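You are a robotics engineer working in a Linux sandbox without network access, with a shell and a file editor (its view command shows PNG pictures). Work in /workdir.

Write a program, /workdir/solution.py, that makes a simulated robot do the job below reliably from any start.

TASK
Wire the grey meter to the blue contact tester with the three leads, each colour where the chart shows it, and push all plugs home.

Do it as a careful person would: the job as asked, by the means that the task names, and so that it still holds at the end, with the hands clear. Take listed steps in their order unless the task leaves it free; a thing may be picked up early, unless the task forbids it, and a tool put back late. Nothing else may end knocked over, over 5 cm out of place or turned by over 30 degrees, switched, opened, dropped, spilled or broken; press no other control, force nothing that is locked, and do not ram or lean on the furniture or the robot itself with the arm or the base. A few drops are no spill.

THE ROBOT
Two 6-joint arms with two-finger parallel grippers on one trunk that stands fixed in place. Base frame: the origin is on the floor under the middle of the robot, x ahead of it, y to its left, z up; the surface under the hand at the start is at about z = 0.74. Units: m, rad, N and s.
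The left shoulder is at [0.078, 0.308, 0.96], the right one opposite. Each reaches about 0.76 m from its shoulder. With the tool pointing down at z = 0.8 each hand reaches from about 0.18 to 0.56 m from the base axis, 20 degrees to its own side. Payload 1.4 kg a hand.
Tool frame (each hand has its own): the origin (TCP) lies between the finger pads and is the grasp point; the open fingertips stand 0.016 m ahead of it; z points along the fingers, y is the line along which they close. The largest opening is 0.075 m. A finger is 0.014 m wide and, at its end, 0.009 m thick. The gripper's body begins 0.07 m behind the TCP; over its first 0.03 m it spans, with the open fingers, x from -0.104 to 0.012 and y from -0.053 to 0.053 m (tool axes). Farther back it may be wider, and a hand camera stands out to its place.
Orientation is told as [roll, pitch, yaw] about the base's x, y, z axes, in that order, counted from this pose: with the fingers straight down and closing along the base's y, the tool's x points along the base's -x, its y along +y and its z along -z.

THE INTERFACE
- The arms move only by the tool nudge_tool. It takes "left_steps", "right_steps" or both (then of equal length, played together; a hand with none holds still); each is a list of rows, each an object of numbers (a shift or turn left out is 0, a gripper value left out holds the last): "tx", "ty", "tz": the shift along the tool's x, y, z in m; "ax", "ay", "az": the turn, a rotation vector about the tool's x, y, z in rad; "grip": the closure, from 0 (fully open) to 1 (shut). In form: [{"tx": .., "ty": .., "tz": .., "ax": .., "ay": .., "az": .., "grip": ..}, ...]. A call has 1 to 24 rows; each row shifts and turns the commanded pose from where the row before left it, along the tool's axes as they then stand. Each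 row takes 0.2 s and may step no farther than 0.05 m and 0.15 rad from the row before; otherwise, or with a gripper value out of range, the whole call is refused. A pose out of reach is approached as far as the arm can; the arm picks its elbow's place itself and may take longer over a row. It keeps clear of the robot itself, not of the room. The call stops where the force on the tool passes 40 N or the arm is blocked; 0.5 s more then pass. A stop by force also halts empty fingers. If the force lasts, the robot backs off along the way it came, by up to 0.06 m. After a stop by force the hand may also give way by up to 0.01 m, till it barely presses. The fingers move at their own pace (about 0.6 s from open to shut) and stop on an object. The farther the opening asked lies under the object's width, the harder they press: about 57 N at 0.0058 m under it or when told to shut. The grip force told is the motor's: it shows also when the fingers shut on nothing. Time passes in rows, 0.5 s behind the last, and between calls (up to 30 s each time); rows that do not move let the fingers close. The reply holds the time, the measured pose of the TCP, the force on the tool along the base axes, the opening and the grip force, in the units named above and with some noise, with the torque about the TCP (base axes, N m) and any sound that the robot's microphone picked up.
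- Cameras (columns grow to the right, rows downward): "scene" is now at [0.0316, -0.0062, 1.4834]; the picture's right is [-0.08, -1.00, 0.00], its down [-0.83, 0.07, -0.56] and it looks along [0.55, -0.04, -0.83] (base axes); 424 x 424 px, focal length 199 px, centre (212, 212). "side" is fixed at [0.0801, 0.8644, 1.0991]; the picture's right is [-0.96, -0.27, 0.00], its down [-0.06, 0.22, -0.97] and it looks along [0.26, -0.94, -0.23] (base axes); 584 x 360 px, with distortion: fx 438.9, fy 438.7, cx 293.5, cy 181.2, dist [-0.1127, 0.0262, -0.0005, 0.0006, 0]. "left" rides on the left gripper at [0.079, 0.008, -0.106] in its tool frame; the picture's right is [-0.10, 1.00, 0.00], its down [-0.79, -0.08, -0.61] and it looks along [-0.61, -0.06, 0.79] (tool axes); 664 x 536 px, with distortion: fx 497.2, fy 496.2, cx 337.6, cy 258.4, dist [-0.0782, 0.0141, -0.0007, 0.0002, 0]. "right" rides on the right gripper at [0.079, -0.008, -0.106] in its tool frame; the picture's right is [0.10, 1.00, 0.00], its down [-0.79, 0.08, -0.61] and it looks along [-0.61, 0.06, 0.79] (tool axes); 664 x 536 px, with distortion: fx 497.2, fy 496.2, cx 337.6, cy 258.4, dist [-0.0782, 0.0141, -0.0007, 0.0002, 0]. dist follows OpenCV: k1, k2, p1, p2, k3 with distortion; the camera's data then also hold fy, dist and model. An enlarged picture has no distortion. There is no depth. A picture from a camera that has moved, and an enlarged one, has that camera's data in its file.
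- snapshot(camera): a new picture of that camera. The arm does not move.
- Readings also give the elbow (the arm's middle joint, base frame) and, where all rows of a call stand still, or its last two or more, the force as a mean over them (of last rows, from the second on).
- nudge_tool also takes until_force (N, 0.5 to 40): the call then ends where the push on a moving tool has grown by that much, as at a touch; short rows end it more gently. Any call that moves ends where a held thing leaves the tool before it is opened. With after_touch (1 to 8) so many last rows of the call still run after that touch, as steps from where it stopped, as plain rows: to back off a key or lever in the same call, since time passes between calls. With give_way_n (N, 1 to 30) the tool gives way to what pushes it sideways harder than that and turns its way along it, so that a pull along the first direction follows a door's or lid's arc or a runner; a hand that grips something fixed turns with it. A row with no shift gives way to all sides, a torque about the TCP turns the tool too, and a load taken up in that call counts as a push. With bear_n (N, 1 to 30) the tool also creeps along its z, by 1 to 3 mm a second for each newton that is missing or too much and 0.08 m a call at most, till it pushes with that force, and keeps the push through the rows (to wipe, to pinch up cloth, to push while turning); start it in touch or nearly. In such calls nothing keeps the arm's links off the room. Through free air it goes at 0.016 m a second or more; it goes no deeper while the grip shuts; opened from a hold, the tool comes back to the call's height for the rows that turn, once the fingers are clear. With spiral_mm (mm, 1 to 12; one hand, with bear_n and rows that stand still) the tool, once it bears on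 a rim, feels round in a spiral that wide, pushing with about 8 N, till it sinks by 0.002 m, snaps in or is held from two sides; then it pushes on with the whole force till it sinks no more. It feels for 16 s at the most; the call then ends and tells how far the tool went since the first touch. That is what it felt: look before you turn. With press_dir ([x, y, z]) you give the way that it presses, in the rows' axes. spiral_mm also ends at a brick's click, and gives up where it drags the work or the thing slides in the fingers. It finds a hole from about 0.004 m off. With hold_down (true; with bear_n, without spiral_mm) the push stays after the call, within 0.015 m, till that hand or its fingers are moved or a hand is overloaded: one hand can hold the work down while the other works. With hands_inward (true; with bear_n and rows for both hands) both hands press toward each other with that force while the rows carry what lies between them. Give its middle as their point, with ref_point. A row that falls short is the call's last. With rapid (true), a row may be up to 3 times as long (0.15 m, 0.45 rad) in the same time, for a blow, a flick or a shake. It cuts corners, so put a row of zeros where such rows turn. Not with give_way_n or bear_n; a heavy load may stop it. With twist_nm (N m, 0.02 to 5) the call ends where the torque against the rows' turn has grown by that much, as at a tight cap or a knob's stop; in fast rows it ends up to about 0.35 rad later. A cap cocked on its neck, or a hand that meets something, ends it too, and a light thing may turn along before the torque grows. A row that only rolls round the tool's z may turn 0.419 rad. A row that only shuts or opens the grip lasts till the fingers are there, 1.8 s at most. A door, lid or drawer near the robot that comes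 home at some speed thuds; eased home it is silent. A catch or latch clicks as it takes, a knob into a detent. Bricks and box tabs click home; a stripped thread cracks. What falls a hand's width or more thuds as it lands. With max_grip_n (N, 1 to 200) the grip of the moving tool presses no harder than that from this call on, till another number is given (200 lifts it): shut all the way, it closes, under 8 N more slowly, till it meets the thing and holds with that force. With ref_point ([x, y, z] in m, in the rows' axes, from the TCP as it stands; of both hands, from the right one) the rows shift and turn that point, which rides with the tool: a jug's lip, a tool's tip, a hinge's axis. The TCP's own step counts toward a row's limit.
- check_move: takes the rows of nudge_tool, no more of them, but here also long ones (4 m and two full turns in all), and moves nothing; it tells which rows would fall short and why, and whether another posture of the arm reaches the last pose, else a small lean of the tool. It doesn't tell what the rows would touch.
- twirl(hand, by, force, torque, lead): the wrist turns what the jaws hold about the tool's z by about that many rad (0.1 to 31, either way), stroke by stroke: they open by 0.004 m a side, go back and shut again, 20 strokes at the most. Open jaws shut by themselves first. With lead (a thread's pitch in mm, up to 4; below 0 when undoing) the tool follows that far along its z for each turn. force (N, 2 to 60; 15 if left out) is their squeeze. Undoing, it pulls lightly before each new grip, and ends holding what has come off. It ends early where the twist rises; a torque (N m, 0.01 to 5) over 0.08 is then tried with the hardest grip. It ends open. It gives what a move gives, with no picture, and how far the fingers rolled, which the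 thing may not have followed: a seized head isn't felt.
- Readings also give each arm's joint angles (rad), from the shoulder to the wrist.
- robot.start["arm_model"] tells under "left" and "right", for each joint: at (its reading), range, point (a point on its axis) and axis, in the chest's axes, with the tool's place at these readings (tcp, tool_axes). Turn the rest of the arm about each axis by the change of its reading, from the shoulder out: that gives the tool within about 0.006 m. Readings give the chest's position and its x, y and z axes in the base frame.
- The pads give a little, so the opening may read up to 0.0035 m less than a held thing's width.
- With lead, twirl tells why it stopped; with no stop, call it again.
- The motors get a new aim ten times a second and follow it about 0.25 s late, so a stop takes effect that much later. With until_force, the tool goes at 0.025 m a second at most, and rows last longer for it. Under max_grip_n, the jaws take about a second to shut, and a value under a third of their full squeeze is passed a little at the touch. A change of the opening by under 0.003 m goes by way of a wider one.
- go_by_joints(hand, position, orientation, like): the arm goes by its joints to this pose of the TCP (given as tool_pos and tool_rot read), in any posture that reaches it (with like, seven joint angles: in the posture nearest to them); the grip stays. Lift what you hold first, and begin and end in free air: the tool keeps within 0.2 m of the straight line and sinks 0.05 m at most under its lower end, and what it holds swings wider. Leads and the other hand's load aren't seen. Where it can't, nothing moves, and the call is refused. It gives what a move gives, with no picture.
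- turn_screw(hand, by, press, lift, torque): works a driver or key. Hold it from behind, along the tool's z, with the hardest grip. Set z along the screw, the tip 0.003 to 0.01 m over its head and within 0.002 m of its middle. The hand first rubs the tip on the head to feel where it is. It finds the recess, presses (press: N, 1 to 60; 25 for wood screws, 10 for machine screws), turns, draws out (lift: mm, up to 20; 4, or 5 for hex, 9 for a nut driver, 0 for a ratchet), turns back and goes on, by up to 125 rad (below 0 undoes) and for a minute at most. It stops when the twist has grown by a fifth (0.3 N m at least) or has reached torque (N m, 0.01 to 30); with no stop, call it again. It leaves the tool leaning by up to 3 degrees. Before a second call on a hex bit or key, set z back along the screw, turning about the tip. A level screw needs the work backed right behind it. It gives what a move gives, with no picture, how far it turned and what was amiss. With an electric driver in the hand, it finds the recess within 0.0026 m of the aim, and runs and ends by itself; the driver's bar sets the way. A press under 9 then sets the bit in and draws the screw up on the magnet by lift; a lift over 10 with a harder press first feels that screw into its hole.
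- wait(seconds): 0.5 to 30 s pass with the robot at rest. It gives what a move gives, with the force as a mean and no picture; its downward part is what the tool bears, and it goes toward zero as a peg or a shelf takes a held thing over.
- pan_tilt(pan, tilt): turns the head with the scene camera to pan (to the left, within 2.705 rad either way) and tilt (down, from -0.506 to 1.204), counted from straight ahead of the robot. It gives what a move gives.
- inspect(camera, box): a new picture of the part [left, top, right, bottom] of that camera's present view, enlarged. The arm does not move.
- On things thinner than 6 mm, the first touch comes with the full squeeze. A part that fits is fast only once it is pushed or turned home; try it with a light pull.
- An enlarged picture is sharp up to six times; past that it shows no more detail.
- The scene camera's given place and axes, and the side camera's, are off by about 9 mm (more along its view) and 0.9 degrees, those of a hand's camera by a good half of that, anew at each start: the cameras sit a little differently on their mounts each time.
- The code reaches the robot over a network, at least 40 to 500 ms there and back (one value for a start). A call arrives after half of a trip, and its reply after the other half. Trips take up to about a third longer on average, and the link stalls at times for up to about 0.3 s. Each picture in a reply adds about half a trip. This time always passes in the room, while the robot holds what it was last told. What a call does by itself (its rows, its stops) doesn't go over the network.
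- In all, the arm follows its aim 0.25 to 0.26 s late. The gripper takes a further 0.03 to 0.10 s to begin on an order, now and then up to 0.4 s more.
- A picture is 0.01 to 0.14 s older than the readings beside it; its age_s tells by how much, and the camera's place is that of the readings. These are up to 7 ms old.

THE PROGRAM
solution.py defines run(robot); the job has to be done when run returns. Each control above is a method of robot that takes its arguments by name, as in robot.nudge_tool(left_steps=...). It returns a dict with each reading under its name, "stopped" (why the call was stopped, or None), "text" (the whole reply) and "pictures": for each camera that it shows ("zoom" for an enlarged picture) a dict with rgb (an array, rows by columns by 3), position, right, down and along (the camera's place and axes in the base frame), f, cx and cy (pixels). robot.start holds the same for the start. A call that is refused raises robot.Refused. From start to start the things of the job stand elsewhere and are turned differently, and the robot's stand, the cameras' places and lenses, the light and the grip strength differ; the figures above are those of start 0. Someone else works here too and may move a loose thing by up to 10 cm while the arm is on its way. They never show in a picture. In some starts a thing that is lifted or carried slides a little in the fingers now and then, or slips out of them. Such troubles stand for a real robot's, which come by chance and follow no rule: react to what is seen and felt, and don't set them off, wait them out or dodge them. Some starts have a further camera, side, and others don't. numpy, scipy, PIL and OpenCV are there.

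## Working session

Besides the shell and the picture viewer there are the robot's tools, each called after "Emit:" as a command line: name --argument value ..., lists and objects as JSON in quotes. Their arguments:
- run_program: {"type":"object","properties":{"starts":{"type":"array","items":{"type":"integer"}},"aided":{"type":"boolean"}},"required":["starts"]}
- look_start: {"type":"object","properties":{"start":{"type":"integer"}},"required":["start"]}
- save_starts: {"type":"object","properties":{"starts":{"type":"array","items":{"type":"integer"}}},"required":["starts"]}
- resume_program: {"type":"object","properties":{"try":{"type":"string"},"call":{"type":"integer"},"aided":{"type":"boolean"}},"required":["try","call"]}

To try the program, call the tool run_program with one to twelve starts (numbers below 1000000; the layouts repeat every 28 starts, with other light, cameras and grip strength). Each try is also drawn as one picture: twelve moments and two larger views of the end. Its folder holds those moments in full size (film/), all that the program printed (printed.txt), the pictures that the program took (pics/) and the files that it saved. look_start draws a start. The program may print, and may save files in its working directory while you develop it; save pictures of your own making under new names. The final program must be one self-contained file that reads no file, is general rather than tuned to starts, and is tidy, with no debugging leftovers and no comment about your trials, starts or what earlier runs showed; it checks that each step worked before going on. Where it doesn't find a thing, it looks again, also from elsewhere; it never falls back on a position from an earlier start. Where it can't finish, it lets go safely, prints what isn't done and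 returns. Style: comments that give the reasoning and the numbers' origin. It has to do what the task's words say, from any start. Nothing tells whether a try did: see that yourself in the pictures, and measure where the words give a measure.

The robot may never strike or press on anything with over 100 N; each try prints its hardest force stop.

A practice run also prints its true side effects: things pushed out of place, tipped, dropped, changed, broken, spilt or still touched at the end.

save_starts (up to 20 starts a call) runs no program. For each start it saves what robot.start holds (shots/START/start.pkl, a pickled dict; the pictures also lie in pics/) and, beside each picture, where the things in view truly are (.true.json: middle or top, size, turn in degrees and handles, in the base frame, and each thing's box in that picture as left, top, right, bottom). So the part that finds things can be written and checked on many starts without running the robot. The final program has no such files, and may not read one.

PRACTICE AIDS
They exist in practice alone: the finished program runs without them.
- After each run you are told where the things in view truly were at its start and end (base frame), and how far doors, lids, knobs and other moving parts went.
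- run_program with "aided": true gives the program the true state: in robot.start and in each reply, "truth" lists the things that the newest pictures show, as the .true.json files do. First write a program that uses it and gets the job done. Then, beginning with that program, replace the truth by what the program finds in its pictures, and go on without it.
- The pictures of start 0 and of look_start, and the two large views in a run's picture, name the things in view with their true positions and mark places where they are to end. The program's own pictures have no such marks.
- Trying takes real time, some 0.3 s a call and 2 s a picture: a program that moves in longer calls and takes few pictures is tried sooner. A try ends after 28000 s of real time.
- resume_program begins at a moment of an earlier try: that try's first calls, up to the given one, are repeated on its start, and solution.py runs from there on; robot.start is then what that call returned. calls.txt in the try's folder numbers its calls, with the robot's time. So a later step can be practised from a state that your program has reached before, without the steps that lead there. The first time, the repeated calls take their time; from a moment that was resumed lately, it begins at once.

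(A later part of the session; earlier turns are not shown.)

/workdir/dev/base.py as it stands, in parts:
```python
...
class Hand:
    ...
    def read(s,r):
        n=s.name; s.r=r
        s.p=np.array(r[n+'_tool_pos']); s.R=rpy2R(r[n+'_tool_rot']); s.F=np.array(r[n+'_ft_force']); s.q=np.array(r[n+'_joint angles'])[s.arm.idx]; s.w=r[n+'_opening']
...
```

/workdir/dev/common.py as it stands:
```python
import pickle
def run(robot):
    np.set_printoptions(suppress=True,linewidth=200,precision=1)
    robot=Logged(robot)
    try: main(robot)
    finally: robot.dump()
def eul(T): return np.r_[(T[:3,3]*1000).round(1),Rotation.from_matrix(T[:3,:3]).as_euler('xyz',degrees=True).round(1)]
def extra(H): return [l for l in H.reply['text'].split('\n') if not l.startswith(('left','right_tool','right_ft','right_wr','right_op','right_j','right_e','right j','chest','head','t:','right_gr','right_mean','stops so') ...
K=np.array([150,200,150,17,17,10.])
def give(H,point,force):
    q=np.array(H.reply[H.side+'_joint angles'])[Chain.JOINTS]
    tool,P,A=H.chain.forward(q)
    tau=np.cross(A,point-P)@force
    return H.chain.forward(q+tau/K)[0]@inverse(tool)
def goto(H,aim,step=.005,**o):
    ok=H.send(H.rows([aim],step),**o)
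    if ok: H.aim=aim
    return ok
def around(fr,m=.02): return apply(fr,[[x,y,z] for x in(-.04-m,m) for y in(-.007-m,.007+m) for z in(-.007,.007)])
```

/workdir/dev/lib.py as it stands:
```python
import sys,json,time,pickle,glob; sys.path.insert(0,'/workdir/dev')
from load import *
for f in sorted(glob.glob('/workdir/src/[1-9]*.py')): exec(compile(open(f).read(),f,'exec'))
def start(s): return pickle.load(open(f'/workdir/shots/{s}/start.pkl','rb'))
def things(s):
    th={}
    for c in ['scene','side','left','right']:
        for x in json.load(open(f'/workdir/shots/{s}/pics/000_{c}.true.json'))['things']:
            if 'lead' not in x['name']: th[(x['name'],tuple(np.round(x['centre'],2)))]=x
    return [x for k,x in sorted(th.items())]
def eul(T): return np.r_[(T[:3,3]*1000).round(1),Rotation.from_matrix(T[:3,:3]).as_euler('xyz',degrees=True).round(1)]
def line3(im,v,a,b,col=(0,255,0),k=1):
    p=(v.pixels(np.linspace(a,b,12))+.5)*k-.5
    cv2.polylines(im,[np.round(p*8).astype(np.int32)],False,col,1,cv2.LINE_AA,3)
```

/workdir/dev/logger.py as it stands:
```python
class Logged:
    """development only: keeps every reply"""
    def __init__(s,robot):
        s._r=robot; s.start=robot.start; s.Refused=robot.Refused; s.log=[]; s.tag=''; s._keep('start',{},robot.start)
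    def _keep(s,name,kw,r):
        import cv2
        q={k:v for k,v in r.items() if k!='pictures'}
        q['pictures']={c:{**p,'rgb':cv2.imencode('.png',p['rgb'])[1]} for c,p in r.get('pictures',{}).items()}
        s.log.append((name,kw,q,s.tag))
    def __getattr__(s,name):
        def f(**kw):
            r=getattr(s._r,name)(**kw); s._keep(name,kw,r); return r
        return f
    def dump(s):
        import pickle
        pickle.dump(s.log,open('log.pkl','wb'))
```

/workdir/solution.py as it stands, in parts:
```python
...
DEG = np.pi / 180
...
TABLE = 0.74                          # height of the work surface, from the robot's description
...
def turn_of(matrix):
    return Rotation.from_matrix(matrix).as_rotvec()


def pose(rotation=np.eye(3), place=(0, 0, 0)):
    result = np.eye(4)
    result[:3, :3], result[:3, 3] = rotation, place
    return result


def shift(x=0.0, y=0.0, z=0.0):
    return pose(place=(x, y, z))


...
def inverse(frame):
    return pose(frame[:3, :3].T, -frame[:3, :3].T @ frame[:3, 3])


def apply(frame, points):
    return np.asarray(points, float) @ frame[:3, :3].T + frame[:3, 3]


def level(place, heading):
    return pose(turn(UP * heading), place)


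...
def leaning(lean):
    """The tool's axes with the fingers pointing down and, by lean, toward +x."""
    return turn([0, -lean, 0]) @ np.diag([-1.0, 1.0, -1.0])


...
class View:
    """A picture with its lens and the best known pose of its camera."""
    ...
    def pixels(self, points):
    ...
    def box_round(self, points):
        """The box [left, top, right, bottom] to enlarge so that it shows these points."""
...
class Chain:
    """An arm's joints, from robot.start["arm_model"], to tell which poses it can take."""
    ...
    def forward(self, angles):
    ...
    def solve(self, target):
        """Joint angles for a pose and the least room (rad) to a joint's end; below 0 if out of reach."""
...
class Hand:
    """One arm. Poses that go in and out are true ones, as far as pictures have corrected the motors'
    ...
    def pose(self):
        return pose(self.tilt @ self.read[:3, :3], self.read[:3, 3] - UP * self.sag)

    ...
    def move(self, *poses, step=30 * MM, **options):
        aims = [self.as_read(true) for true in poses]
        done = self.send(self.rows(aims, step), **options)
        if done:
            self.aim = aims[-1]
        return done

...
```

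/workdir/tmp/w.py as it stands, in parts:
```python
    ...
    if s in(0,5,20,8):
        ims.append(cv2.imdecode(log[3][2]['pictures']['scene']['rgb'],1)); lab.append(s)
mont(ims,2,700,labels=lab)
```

View /workdir/tmp/a.png

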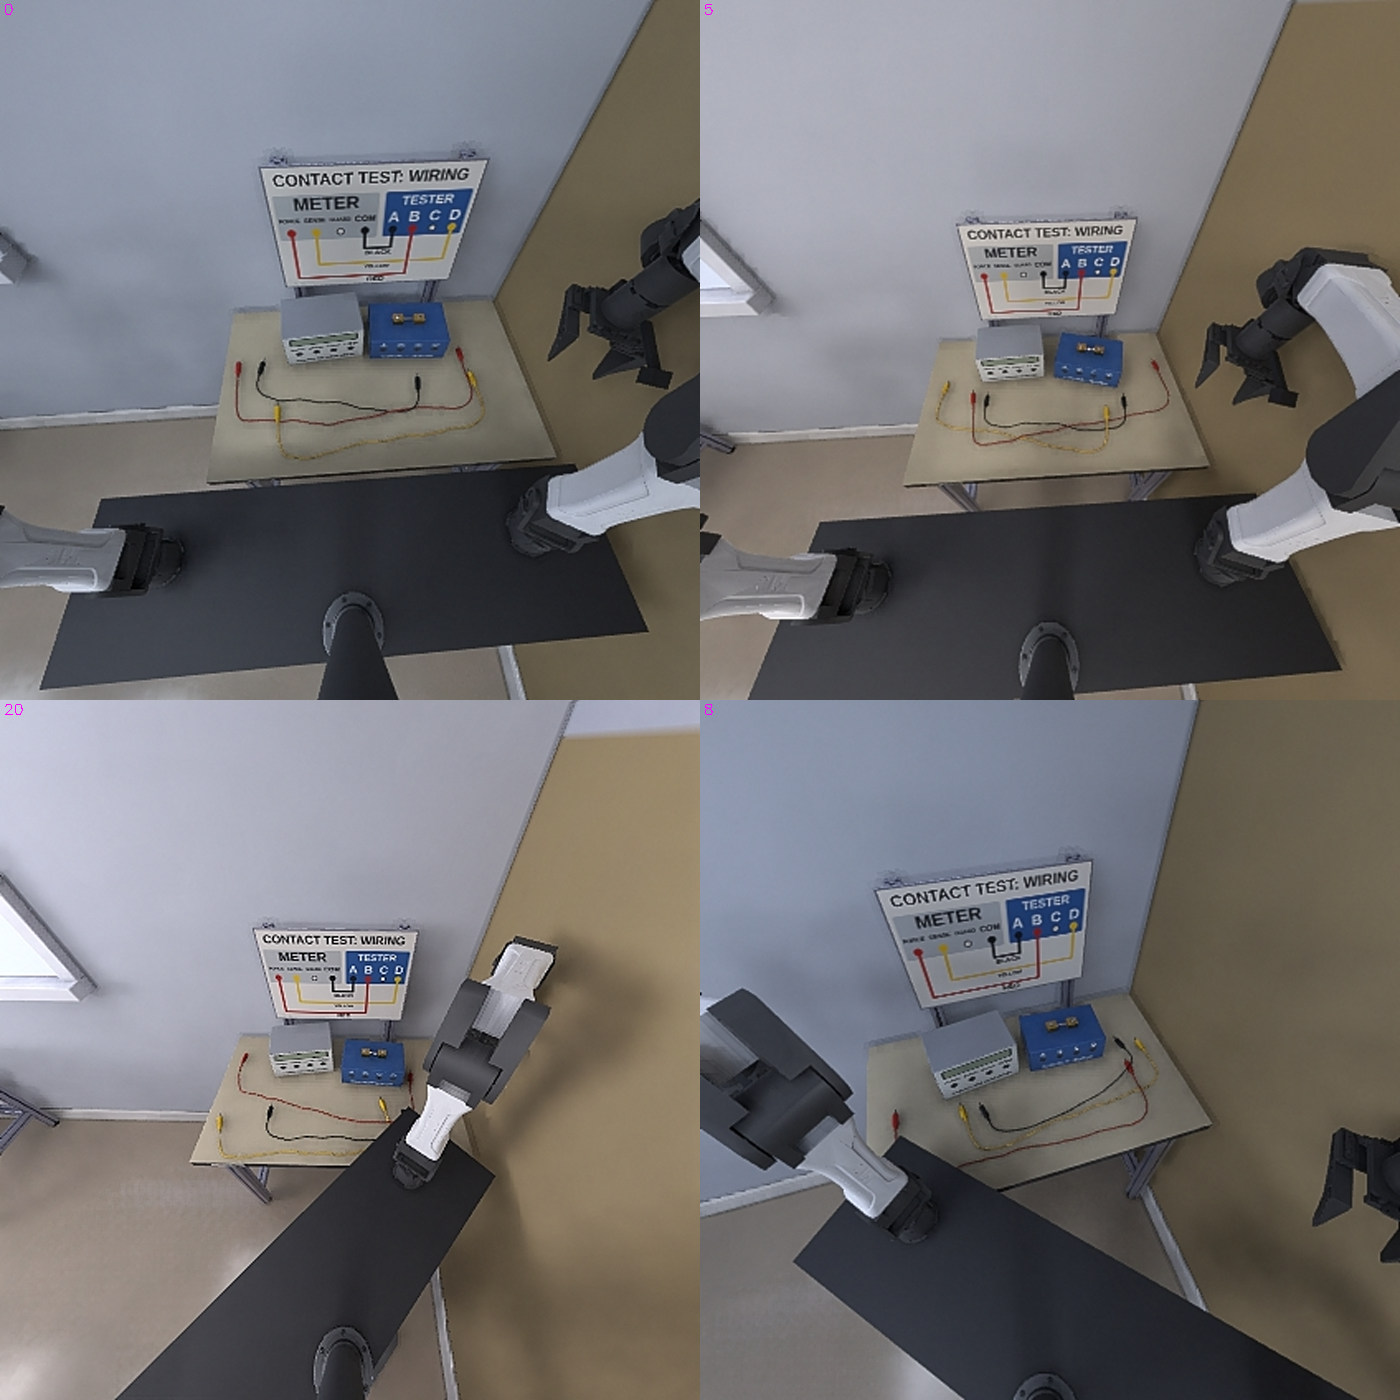

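```bash
cd /workdir; cat > dev/load.py <<'EOF'
import pickle,cv2,glob,numpy as np
np.set_printoptions(suppress=True,linewidth=200,precision=4)
def load(run):
    f=(glob.glob(f'/workdir/runs/{run}/log.pkl') or glob.glob(f'/workdir/runs/{run}*/log.pkl'))[0]
    log=pickle.load(open(f,'rb'))
    for n,kw,r,tag in log:
        for p in r['pictures'].values(): p['rgb']=cv2.imdecode(p['rgb'],1)
    return log
def mont(ims,cols,w,out='/workdir/tmp/a.png',labels=None):
    o=[]
    for k,i in enumerate(ims):
        if i.ndim==2: i=np.dstack([i]*3)
        i=np.clip(i,0,255).astype(np.uint8); s=w/i.shape[1]
        i=cv2.resize(i,(w,int(round(i.shape[0]*s))),interpolation=cv2.INTER_AREA if s<1 else cv2.INTER_CUBIC)
        cv2.putText(i,str(labels[k] if labels else k),(3,14),0,0.5,(255,0,255),1); o.append(i)
    while len(o)%cols: o.append(np.zeros_like(o[0][:1]))
    rows=[]
    for i in range(0,len(o),cols):
        h=max(j.shape[0] for j in o[i:i+cols]); rows.append(np.hstack([np.pad(j,((0,h-j.shape[0]),(0,0),(0,0))) for j in o[i:i+cols]]))
    cv2.imwrite(out,np.vstack(rows)[:,:,::-1])
EOF
python3 - <<'EOF'
exec(open('/workdir/dev/lib.py').read())
ims=[];lab=[]
for s in (5,24,25):
    for n,kw,r,tag in load(f'010_start{s}'):
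        if tag in('tile','chart'): ims.append(r['pictures']['zoom']['rgb']); lab.append(f'{s} {kw["box"]} {ims[-1].shape}'); print(lab[-1],r['pictures']['zoom']['f'],r['pictures']['zoom']['cx'])
mont(ims,3,520,labels=lab)
EOF
```

```text
5 [132, 200, 243, 311] (424, 424, 3) 650.7 305.6
5 [229, 200, 340, 311] (424, 424, 3) 650.7 -64.9
5 [181, 86, 337, 243] (424, 424, 3) 460.0 85.1
24 [134, 191, 244, 301] (424, 424, 3) 691.1 300.7
24 [238, 191, 348, 301] (424, 424, 3) 691.1 -100.2
24 [176, 64, 341, 228] (424, 424, 3) 460.8 92.5
25 [116, 128, 238, 250] (424, 424, 3) 735.5 333.6
25 [232, 128, 354, 250] (424, 424, 3) 735.5 -69.5
25 [109, 0, 337, 228] (424, 424, 3) 393.5 191.5
```

View /workdir/tmp/a.png

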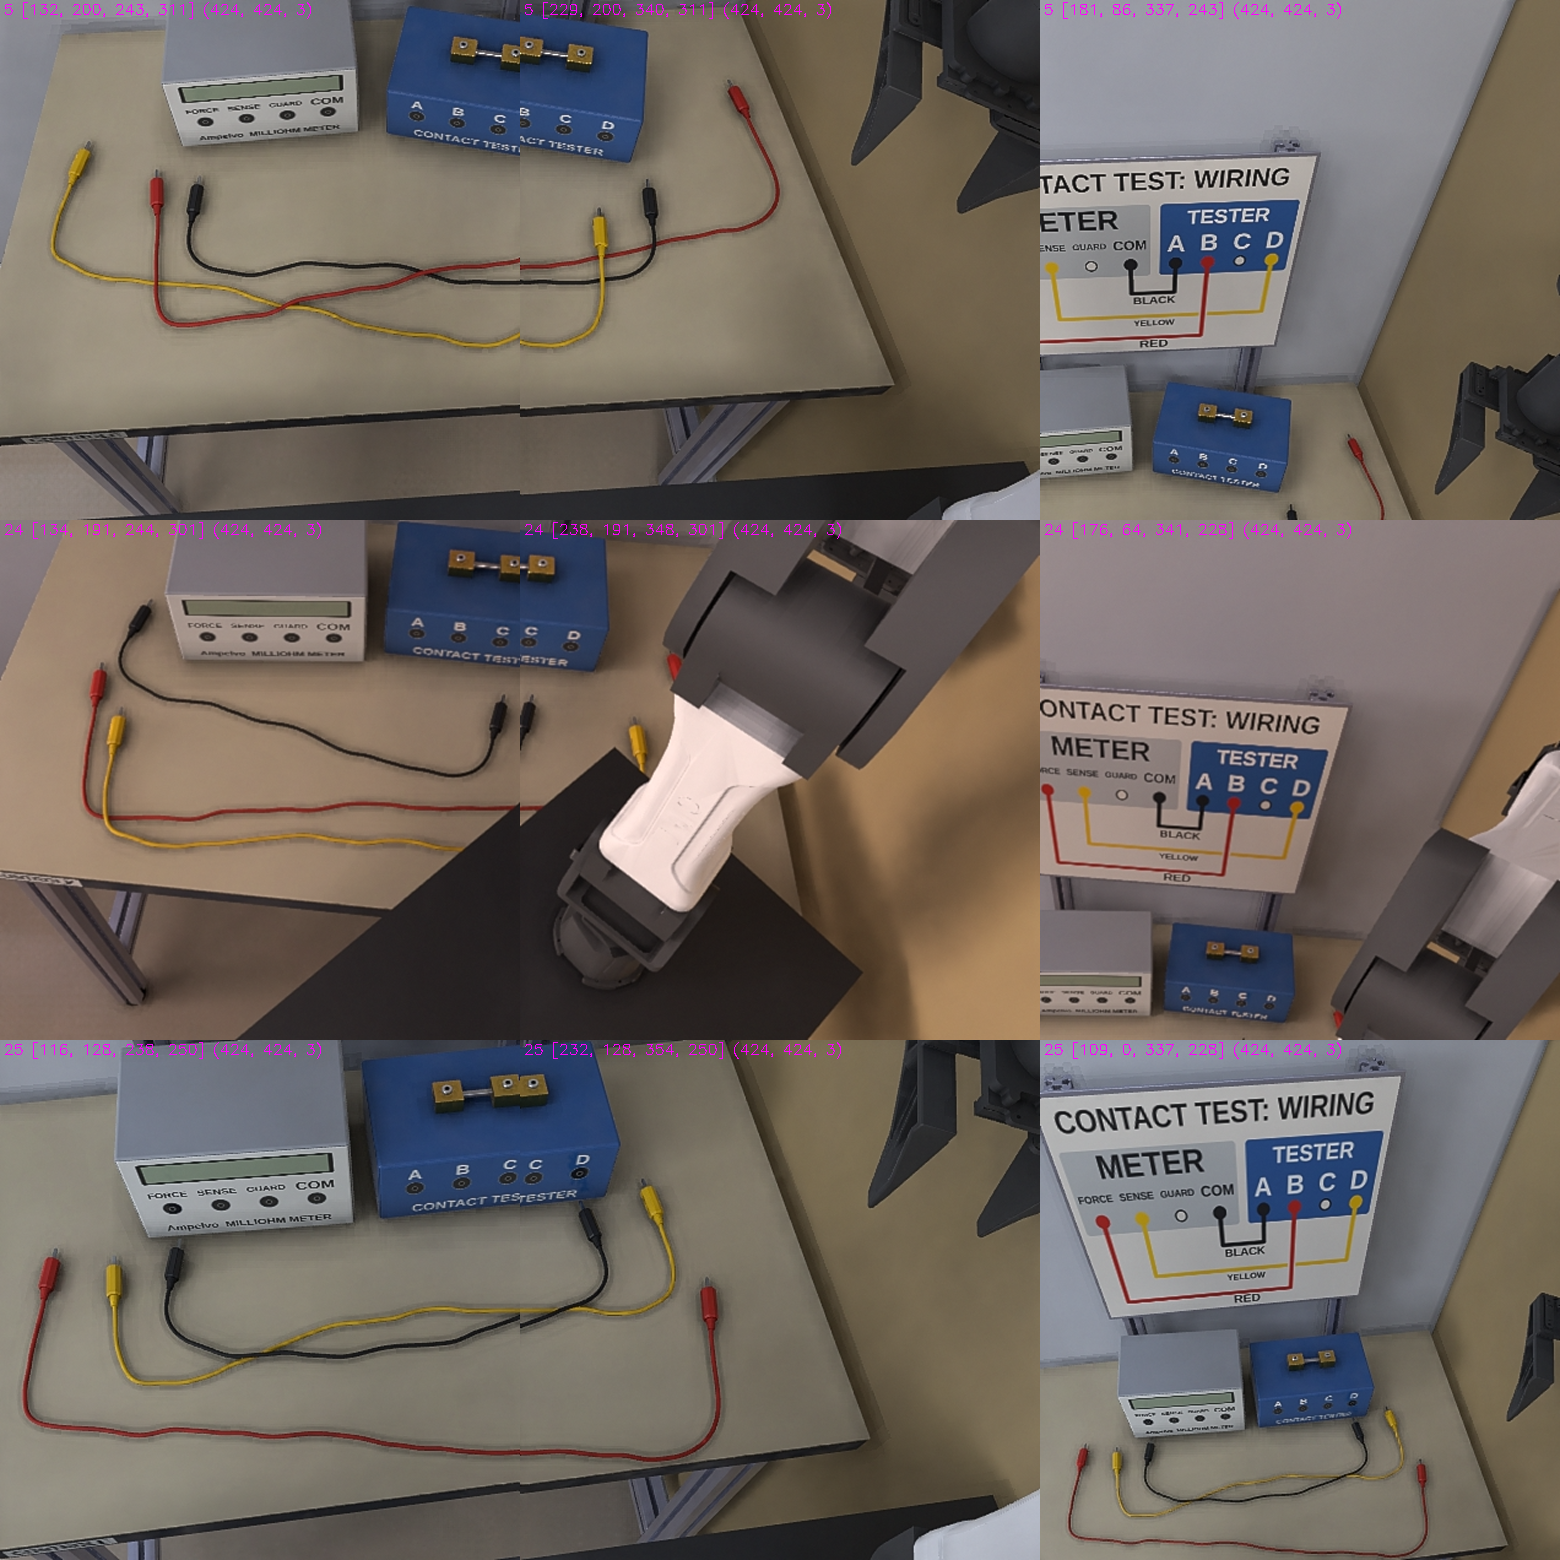

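```bash
cd /workdir; python3 - <<'EOF'
exec(open('/workdir/dev/lib.py').read())
C=Chain(start(0),'right'); sh=C.points[0]
for r,z,lean in((.30,1.33,80),(.32,1.3,75),(.30,1.28,70),(.33,1.35,85),(.3,1.25,60)):
    q,m=C.solve(pose(leaning(lean*DEG),[sh[0]+r,sh[1],z])); T,P,A=C.forward(q); print(r,z,lean,q.round(2),round(m,2),'elbow',P[2].round(3),'wrist',P[3].round(3),P[4].round(3),'cube',apply(T,[.086,0,-.115]).round(3))
EOF
cat > dev/e7.py <<'EOF'
def main(robot):
    hands=[Hand(robot,s) for s in('left','right')]
    for H,sg in zip(hands,(-1,1)):
        C=H.chain; sh=C.points[0]; p=H.read[:3,3]; a0=np.arctan2(*(p-sh)[1::-1]); a1=sg*np.clip(sg*a0,0,15*DEG)
        q0,_=C.solve(H.read); q1,_=C.solve(level([sh[0],sh[1],1.3],a1)@pose(leaning(75*DEG),[.31,0,0]))
        ok=H.move(*[C.forward(q0+(q1-q0)*t)[0] for t in np.linspace(0,1,8)[1:]],step=.04)
        if not ok: print(ok,H.reply['stopped'],H.force)
    robot.tag='scene'
    r=robot.snapshot(camera='scene'); v=View(r['pictures']['scene'])
    T=r['truth']; B=[t for t in T if 'meter' in t['name'] or 'tester' in t['name']]
    mid=level(np.mean([b['centre'] for b in B],0),np.mean([(b['yaw']+90)*DEG for b in B]))@shift(-.065); mid[2,3]=TABLE
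    px=v.pixels(apply(mid,[[x,y,0] for x in(-.25,.18) for y in(-.45,.45)])); lo,hi=np.clip(px.min(0),0,423),np.clip(px.max(0),0,423)
    n=np.ceil((hi-lo)/125).astype(int); size=int(np.ceil(((hi-lo)/n).max()))+2
    robot.tag='tile'
    for x in np.linspace(lo[0],hi[0]-size,n[0]):
        for y in np.linspace(lo[1],hi[1]-size,n[1]):
            a,b=int(np.clip(x,0,424-size)),int(np.clip(y,0,424-size))
            robot.inspect(camera='scene',box=[a,b,a+size,b+size])
    robot.tag='chart'
    robot.inspect(camera='scene',box=v.box_round(apply(mid,[[.2,y,z] for y in(-.33,.33) for z in(.15,.4)])))
    if abs(robot.start['head pan, tilt'][0]+.771)<.01:
        H=hands[1]; H.aim=H.read
        for place,head,lean in(([.17,-.45,.76],-45,30),([.25,-.52,.79],-45,45),([.32,-.3,.76],0,45),([.30,-.3,.76],0,30),([.28,-.3,.76],0,15),([.2,-.3,.76],0,0),([.2,-.3,.76],90,0),([.8,-.3,.76],0,45)):
            T=level(place,head*DEG)@pose(leaning(lean*DEG)); up=shift(z=.25)@T
            rows=[]
            for a,b in((H.aim,up),(up,T)):
                d=inverse(a)@b; rows.append(dict(zip(("tx","ty","tz","ax","ay","az"),map(float,np.r_[d[:3,3],turn_of(d[:3,:3])]))))
            r=robot.check_move(right_steps=rows); print(place,head,lean,r['text'][:330].replace('\n',' | '))
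EOF
cat src/[1-5]*.py dev/logger.py dev/common.py dev/e7.py > solution.py
```

```text
0.3 1.33 80 [ 0.   -0.36  1.2   0.9   1.57  0.  ] 0.64 elbow [-0.013 -0.3    1.207] wrist [ 0.131 -0.3    1.415] [ 0.211 -0.3    1.441] cube [ 0.232 -0.3    1.265]
0.32 1.3 75 [ 0.   -0.32  1.25  0.9   1.57 -0.  ] 0.64 elbow [-0.002 -0.3    1.211] wrist [ 0.159 -0.3    1.405] [ 0.241 -0.3    1.424] cube [ 0.247 -0.3    1.247]
0.3 1.28 70 [ 0.   -0.35  1.27  1.    1.57 -0.  ] 0.54 elbow [-0.01  -0.3    1.208] wrist [ 0.149 -0.3    1.404] [ 0.232 -0.3    1.415] cube [ 0.223 -0.3    1.239]
0.33 1.35 85 [ 0.   -0.3   1.18  0.78  1.57 -0.  ] 0.76 elbow [ 0.003 -0.3    1.213] wrist [ 0.154 -0.3    1.415] [ 0.232 -0.3    1.447] cube [ 0.268 -0.3    1.274]
0.3 1.25 60 [ 0.   -0.26  1.2   1.16  1.57 -0.  ] 0.38 elbow [ 0.012 -0.3    1.215] wrist [ 0.174 -0.3    1.408] [ 0.258 -0.3    1.405] cube [ 0.217 -0.3    1.233]
```

Emit:
run_program --starts '[1,8,16,20,24,5,6,3]' --aided true

```text
start 1: the program crashed; ended at 7 s after 3 calls; force stops 0; side effects: none; picture: runs/011_start1/film.png
truly, at the start (base frame, m): black test lead middle [0.319, -0.335, 0.743]; black plug middle [0.508, -0.228, 0.747], turned -130.0 degrees; black plug middle [0.239, -0.536, 0.747], turned -131.0 degrees; yellow test lead middle [0.422, -0.248, 0.743]; yellow plug middle [0.684, -0.173, 0.747], turned -141.0 degrees; yellow plug middle [0.286, -0.477, 0.747], turned -140.0 degrees; red test lead middle [0.311, -0.309, 0.742]; red plug middle [0.59, -0.144, 0.747], turned -122.0 degrees; red plug middle [0.258, -0.631, 0.747], turned -125.0 degrees; blue contact tester middle [0.413, -0.547, 0.789], turned -139.0 degrees; grey meter middle [0.574, -0.38, 0.798], turned -131.0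 degrees
truly, at the end (base frame, m): black test lead middle [0.319, -0.335, 0.743]; black plug middle [0.508, -0.228, 0.747], turned -130.0 degrees; black plug middle [0.239, -0.536, 0.747], turned -131.0 degrees; yellow test lead middle [0.422, -0.248, 0.743]; yellow plug middle [0.684, -0.173, 0.747], turned -141.0 degrees; yellow plug middle [0.286, -0.477, 0.747], turned -140.0 degrees; red test lead middle [0.311, -0.309, 0.742]; red plug middle [0.59, -0.144, 0.747], turned -122.0 degrees; red plug middle [0.258, -0.631, 0.747], turned -125.0 degrees
  return _methods._mean(a, axis=axis, dtype=dtype,
  ret = ret.dtype.type(ret / rcount)
solution.py:643: RuntimeWarning: invalid value encountered in cast
  n=np.ceil((hi-lo)/125).astype(int); size=int(np.ceil(((hi-lo)/n).max()))+2
Traceback (most recent call last):
  File "solution.py", line 616, in run
    try: main(robot)
         ~~~~^^^^^^^
  File "solution.py", line 643, in main
    n=np.ceil((hi-lo)/125).astype(int); size=int(np.ceil(((hi-lo)/n).max()))+2
                                             ~~~^^^^^^^^^^^^^^^^^^^^^^^^^^^^
ValueError: cannot convert float NaN to integer

start 8: the program crashed; ended at 8 s after 3 calls; force stops 0; side effects: none; picture: runs/011_start8/film.png
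truly, at the start (base frame, m): black test lead middle [0.461, 0.191, 0.745]; black plug middle [0.326, 0.369, 0.747], turned -31.0 degrees; black plug middle [0.679, 0.16, 0.747], turned -31.0 degrees; yellow test lead middle [0.438, 0.178, 0.742]; yellow plug middle [0.301, 0.411, 0.747], turned -37.0 degrees; yellow plug middle [0.699, 0.109, 0.747], turned -37.0 degrees; red test lead middle [0.317, 0.234, 0.743]; red plug middle [0.21, 0.538, 0.747], turned -47.0 degrees; red plug middle [0.615, 0.109, 0.747], turned -46.0 degrees; grey meter middle [0.426, 0.465, 0.798], turned -37.0 degrees; blue contact tester middle [0.594, 0.298, 0.789], turned -47.0 degrees
truly, at the end (base frame, m): black test lead middle [0.461, 0.191, 0.745]; black plug middle [0.326, 0.369, 0.747], turned -31.0 degrees; black plug middle [0.679, 0.16, 0.747], turned -31.0 degrees; yellow test lead middle [0.438, 0.178, 0.742]; yellow plug middle [0.301, 0.411, 0.747], turned -37.0 degrees; yellow plug middle [0.699, 0.109, 0.747], turned -37.0 degrees; red test lead middle [0.317, 0.234, 0.743]; red plug middle [0.21, 0.538, 0.747], turned -47.0 degrees; red plug middle [0.615, 0.109, 0.747], turned -46.0 degrees
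  return _methods._mean(a, axis=axis, dtype=dtype,
  ret = ret.dtype.type(ret / rcount)
solution.py:643: RuntimeWarning: invalid value encountered in cast
  n=np.ceil((hi-lo)/125).astype(int); size=int(np.ceil(((hi-lo)/n).max()))+2
Traceback (most recent call last):
  File "solution.py", line 616, in run
    try: main(robot)
         ~~~~^^^^^^^
  File "solution.py", line 643, in main
    n=np.ceil((hi-lo)/125).astype(int); size=int(np.ceil(((hi-lo)/n).max()))+2
                                             ~~~^^^^^^^^^^^^^^^^^^^^^^^^^^^^
ValueError: cannot convert float NaN to integer

start 16: the program crashed; ended at 9 s after 3 calls; force stops 0; side effects: none; picture: runs/011_start16/film.png
truly, at the start (base frame, m): black test lead middle [0.426, -0.291, 0.743]; black plug middle [0.64, -0.251, 0.747], turned -150.0 degrees; black plug middle [0.287, -0.459, 0.747], turned -150.0 degrees; yellow test lead middle [0.31, -0.278, 0.743]; yellow plug middle [0.559, -0.183, 0.747], turned -139.0 degrees; yellow plug middle [0.191, -0.523, 0.747], turned -139.0 degrees; red test lead middle [0.319, -0.274, 0.743]; red plug middle [0.634, -0.186, 0.747], turned -139.0 degrees; red plug middle [0.169, -0.549, 0.747], turned -142.0 degrees; blue contact tester middle [0.398, -0.53, 0.789], turned -135.0 degrees
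truly, at the end (base frame, m): black test lead middle [0.426, -0.291, 0.743]; black plug middle [0.64, -0.251, 0.747], turned -150.0 degrees; black plug middle [0.287, -0.459, 0.747], turned -150.0 degrees; yellow test lead middle [0.31, -0.278, 0.743]; yellow plug middle [0.559, -0.183, 0.747], turned -139.0 degrees; yellow plug middle [0.191, -0.523, 0.747], turned -139.0 degrees; red test lead middle [0.319, -0.274, 0.743]; red plug middle [0.634, -0.186, 0.747], turned -139.0 degrees; red plug middle [0.169, -0.549, 0.747], turned -142.0 degrees
  return _methods._mean(a, axis=axis, dtype=dtype,
  ret = ret.dtype.type(ret / rcount)
solution.py:643: RuntimeWarning: invalid value encountered in cast
  n=np.ceil((hi-lo)/125).astype(int); size=int(np.ceil(((hi-lo)/n).max()))+2
Traceback (most recent call last):
  File "solution.py", line 616, in run
    try: main(robot)
         ~~~~^^^^^^^
  File "solution.py", line 643, in main
    n=np.ceil((hi-lo)/125).astype(int); size=int(np.ceil(((hi-lo)/n).max()))+2
                                             ~~~^^^^^^^^^^^^^^^^^^^^^^^^^^^^
ValueError: cannot convert float NaN to integer

start 20: the program crashed; ended at 8 s after 3 calls; force stops 0; side effects: none; picture: runs/011_start20/film.png
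truly, at the start (base frame, m): black test lead middle [0.278, -0.267, 0.743]; black plug middle [0.474, -0.175, 0.747], turned -135.0 degrees; black plug middle [0.184, -0.464, 0.747], turned -135.0 degrees; yellow test lead middle [0.305, -0.194, 0.742]; yellow plug middle [0.549, -0.048, 0.747], turned -118.0 degrees; yellow plug middle [0.252, -0.444, 0.747], turned -121.0 degrees; red test lead middle [0.384, -0.313, 0.744]; red plug middle [0.722, -0.23, 0.747], turned -142.0 degrees; blue contact tester middle [0.368, -0.521, 0.789], turned -139.0 degrees; grey meter middle [0.569, -0.381, 0.798], turned -127.0 degrees
truly, at the end (base frame, m): black test lead middle [0.278, -0.267, 0.743]; black plug middle [0.474, -0.175, 0.747], turned -135.0 degrees; black plug middle [0.184, -0.464, 0.747], turned -135.0 degrees; yellow test lead middle [0.305, -0.194, 0.742]; yellow plug middle [0.549, -0.048, 0.747], turned -118.0 degrees; yellow plug middle [0.252, -0.444, 0.747], turned -121.0 degrees; red test lead middle [0.384, -0.313, 0.744]; red plug middle [0.722, -0.23, 0.747], turned -142.0 degrees
  return _methods._mean(a, axis=axis, dtype=dtype,
  ret = ret.dtype.type(ret / rcount)
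solution.py:643: RuntimeWarning: invalid value encountered in cast
  n=np.ceil((hi-lo)/125).astype(int); size=int(np.ceil(((hi-lo)/n).max()))+2
Traceback (most recent call last):
  File "solution.py", line 616, in run
    try: main(robot)
         ~~~~^^^^^^^
  File "solution.py", line 643, in main
    n=np.ceil((hi-lo)/125).astype(int); size=int(np.ceil(((hi-lo)/n).max()))+2
                                             ~~~^^^^^^^^^^^^^^^^^^^^^^^^^^^^
ValueError: cannot convert float NaN to integer

start 24: the program crashed; ended at 8 s after 3 calls; force stops 0; side effects: none; picture: runs/011_start24/film.png
truly, at the start (base frame, m): black test lead middle [0.403, -0.282, 0.743]; black plug middle [0.616, -0.233, 0.747], turned -147.0 degrees; black plug middle [0.271, -0.455, 0.747], turned -147.0 degrees; yellow test lead middle [0.264, -0.266, 0.743]; yellow plug middle [0.504, -0.14, 0.747], turned -130.0 degrees; yellow plug middle [0.179, -0.523, 0.747], turned -132.0 degrees; red test lead middle [0.284, -0.311, 0.742]; red plug middle [0.566, -0.153, 0.747], turned -127.0 degrees; red plug middle [0.213, -0.625, 0.747], turned -127.0 degrees; blue contact tester middle [0.381, -0.531, 0.789], turned -136.0 degrees; grey meter middle [0.526, -0.357, 0.798], turned -130.0 degrees
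truly, at the end (base frame, m): black test lead middle [0.403, -0.282, 0.743]; black plug middle [0.616, -0.233, 0.747], turned -147.0 degrees; black plug middle [0.271, -0.455, 0.747], turned -147.0 degrees; yellow test lead middle [0.264, -0.266, 0.743]; yellow plug middle [0.504, -0.14, 0.747], turned -130.0 degrees; yellow plug middle [0.179, -0.523, 0.747], turned -132.0 degrees; red test lead middle [0.284, -0.311, 0.742]; red plug middle [0.566, -0.153, 0.747], turned -127.0 degrees; red plug middle [0.213, -0.625, 0.747], turned -127.0 degrees
  return _methods._mean(a, axis=axis, dtype=dtype,
  ret = ret.dtype.type(ret / rcount)
solution.py:643: RuntimeWarning: invalid value encountered in cast
  n=np.ceil((hi-lo)/125).astype(int); size=int(np.ceil(((hi-lo)/n).max()))+2
Traceback (most recent call last):
  File "solution.py", line 616, in run
    try: main(robot)
         ~~~~^^^^^^^
  File "solution.py", line 643, in main
    n=np.ceil((hi-lo)/125).astype(int); size=int(np.ceil(((hi-lo)/n).max()))+2
                                             ~~~^^^^^^^^^^^^^^^^^^^^^^^^^^^^
ValueError: cannot convert float NaN to integer

start 5: the program crashed; ended at 7 s after 3 calls; force stops 0; side effects: none; picture: runs/011_start5/film.png
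truly, at the start (base frame, m): black test lead middle [0.393, -0.039, 0.743]; black plug middle [0.48, 0.159, 0.747], turned -94.0 degrees; black plug middle [0.451, -0.249, 0.747], turned -98.0 degrees; yellow test lead middle [0.373, 0.067, 0.743]; yellow plug middle [0.533, 0.289, 0.747], turned -101.0 degrees; yellow plug middle [0.42, -0.191, 0.747], turned -98.0 degrees; red test lead middle [0.404, -0.103, 0.744]; red plug middle [0.491, 0.201, 0.747], turned -83.0 degrees; blue contact tester middle [0.589, -0.16, 0.789], turned -105.0 degrees
truly, at the end (base frame, m): black test lead middle [0.393, -0.039, 0.743]; black plug middle [0.48, 0.159, 0.747], turned -94.0 degrees; black plug middle [0.451, -0.249, 0.747], turned -98.0 degrees; yellow test lead middle [0.373, 0.067, 0.743]; yellow plug middle [0.533, 0.289, 0.747], turned -101.0 degrees; yellow plug middle [0.42, -0.191, 0.747], turned -98.0 degrees; red test lead middle [0.404, -0.103, 0.744]; red plug middle [0.491, 0.201, 0.747], turned -83.0 degrees
  return _methods._mean(a, axis=axis, dtype=dtype,
  ret = ret.dtype.type(ret / rcount)
solution.py:643: RuntimeWarning: invalid value encountered in cast
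  n=np.ceil((hi-lo)/125).astype(int); size=int(np.ceil(((hi-lo)/n).max()))+2
Traceback (most recent call last):
  File "solution.py", line 616, in run
    try: main(robot)
         ~~~~^^^^^^^
  File "solution.py", line 643, in main
    n=np.ceil((hi-lo)/125).astype(int); size=int(np.ceil(((hi-lo)/n).max()))+2
                                             ~~~^^^^^^^^^^^^^^^^^^^^^^^^^^^^
ValueError: cannot convert float NaN to integer

start 6: the program crashed; ended at 7 s after 3 calls; force stops 0; side effects: none; picture: runs/011_start6/film.png
truly, at the start (base frame, m): black test lead middle [0.381, -0.034, 0.743]; black plug middle [0.452, 0.172, 0.747], turned -89.0 degrees; black plug middle [0.459, -0.238, 0.747], turned -89.0 degrees; yellow test lead middle [0.303, -0.054, 0.742]; yellow plug middle [0.384, 0.205, 0.747], turned -85.0 degrees; yellow plug middle [0.429, -0.293, 0.747], turned -85.0 degrees; red test lead middle [0.499, -0.053, 0.742]; red plug middle [0.567, 0.267, 0.747], turned -88.0 degrees; blue contact tester middle [0.588, -0.171, 0.789], turned -102.0 degrees; grey meter middle [0.6, 0.075, 0.798], turned -90.0 degrees
truly, at the end (base frame, m): black test lead middle [0.381, -0.034, 0.743]; black plug middle [0.452, 0.172, 0.747], turned -89.0 degrees; black plug middle [0.459, -0.238, 0.747], turned -89.0 degrees; yellow test lead middle [0.303, -0.054, 0.742]; yellow plug middle [0.384, 0.205, 0.747], turned -85.0 degrees; yellow plug middle [0.429, -0.293, 0.747], turned -85.0 degrees; red test lead middle [0.499, -0.053, 0.742]; red plug middle [0.567, 0.267, 0.747], turned -88.0 degrees
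  return _methods._mean(a, axis=axis, dtype=dtype,
  ret = ret.dtype.type(ret / rcount)
solution.py:643: RuntimeWarning: invalid value encountered in cast
  n=np.ceil((hi-lo)/125).astype(int); size=int(np.ceil(((hi-lo)/n).max()))+2
Traceback (most recent call last):
  File "solution.py", line 616, in run
    try: main(robot)
         ~~~~^^^^^^^
  File "solution.py", line 643, in main
    n=np.ceil((hi-lo)/125).astype(int); size=int(np.ceil(((hi-lo)/n).max()))+2
                                             ~~~^^^^^^^^^^^^^^^^^^^^^^^^^^^^
ValueError: cannot convert float NaN to integer

start 3: the program crashed; ended at 7 s after 3 calls; force stops 0; side effects: none; picture: runs/011_start3/film.png
truly, at the start (base frame, m): black test lead middle [0.272, -0.031, 0.744]; black plug middle [0.313, 0.186, 0.747], turned -78.0 degrees; black plug middle [0.357, -0.223, 0.747], turned -78.0 degrees; yellow test lead middle [0.269, -0.083, 0.743]; yellow plug middle [0.393, 0.161, 0.747], turned -93.0 degrees; yellow plug middle [0.333, -0.338, 0.747], turned -99.0 degrees; red test lead middle [0.314, -0.065, 0.742]; red plug middle [0.44, 0.232, 0.747], turned -89.0 degrees; red plug middle [0.449, -0.358, 0.747], turned -89.0 degrees; blue contact tester middle [0.534, -0.211, 0.789], turned -102.0 degrees; grey meter middle [0.553, 0.033, 0.798], turned -72.0 degrees
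truly, at the end (base frame, m): black test lead middle [0.272, -0.031, 0.744]; black plug middle [0.313, 0.186, 0.747], turned -78.0 degrees; black plug middle [0.357, -0.223, 0.747], turned -78.0 degrees; yellow test lead middle [0.269, -0.083, 0.743]; yellow plug middle [0.393, 0.161, 0.747], turned -93.0 degrees; yellow plug middle [0.333, -0.338, 0.747], turned -99.0 degrees; red test lead middle [0.314, -0.065, 0.742]; red plug middle [0.44, 0.232, 0.747], turned -89.0 degrees; red plug middle [0.449, -0.358, 0.747], turned -89.0 degrees
  return _methods._mean(a, axis=axis, dtype=dtype,
  ret = ret.dtype.type(ret / rcount)
solution.py:643: RuntimeWarning: invalid value encountered in cast
  n=np.ceil((hi-lo)/125).astype(int); size=int(np.ceil(((hi-lo)/n).max()))+2
Traceback (most recent call last):
  File "solution.py", line 616, in run
    try: main(robot)
         ~~~~^^^^^^^
  File "solution.py", line 643, in main
    n=np.ceil((hi-lo)/125).astype(int); size=int(np.ceil(((hi-lo)/n).max()))+2
                                             ~~~^^^^^^^^^^^^^^^^^^^^^^^^^^^^
ValueError: cannot convert float NaN to integer
```

```bash
cd /workdir; python3 - <<'EOF'
exec(open('/workdir/dev/lib.py').read())
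ims=[];lab=[]
for s in (1,8,16,20,24,6):
    r=load(f'011_start{s}')[3][2]; ims.append(r['pictures']['scene']['rgb']); lab.append(s)
mont(ims,3,560,labels=lab)
EOF
```

```text
(no output)
```

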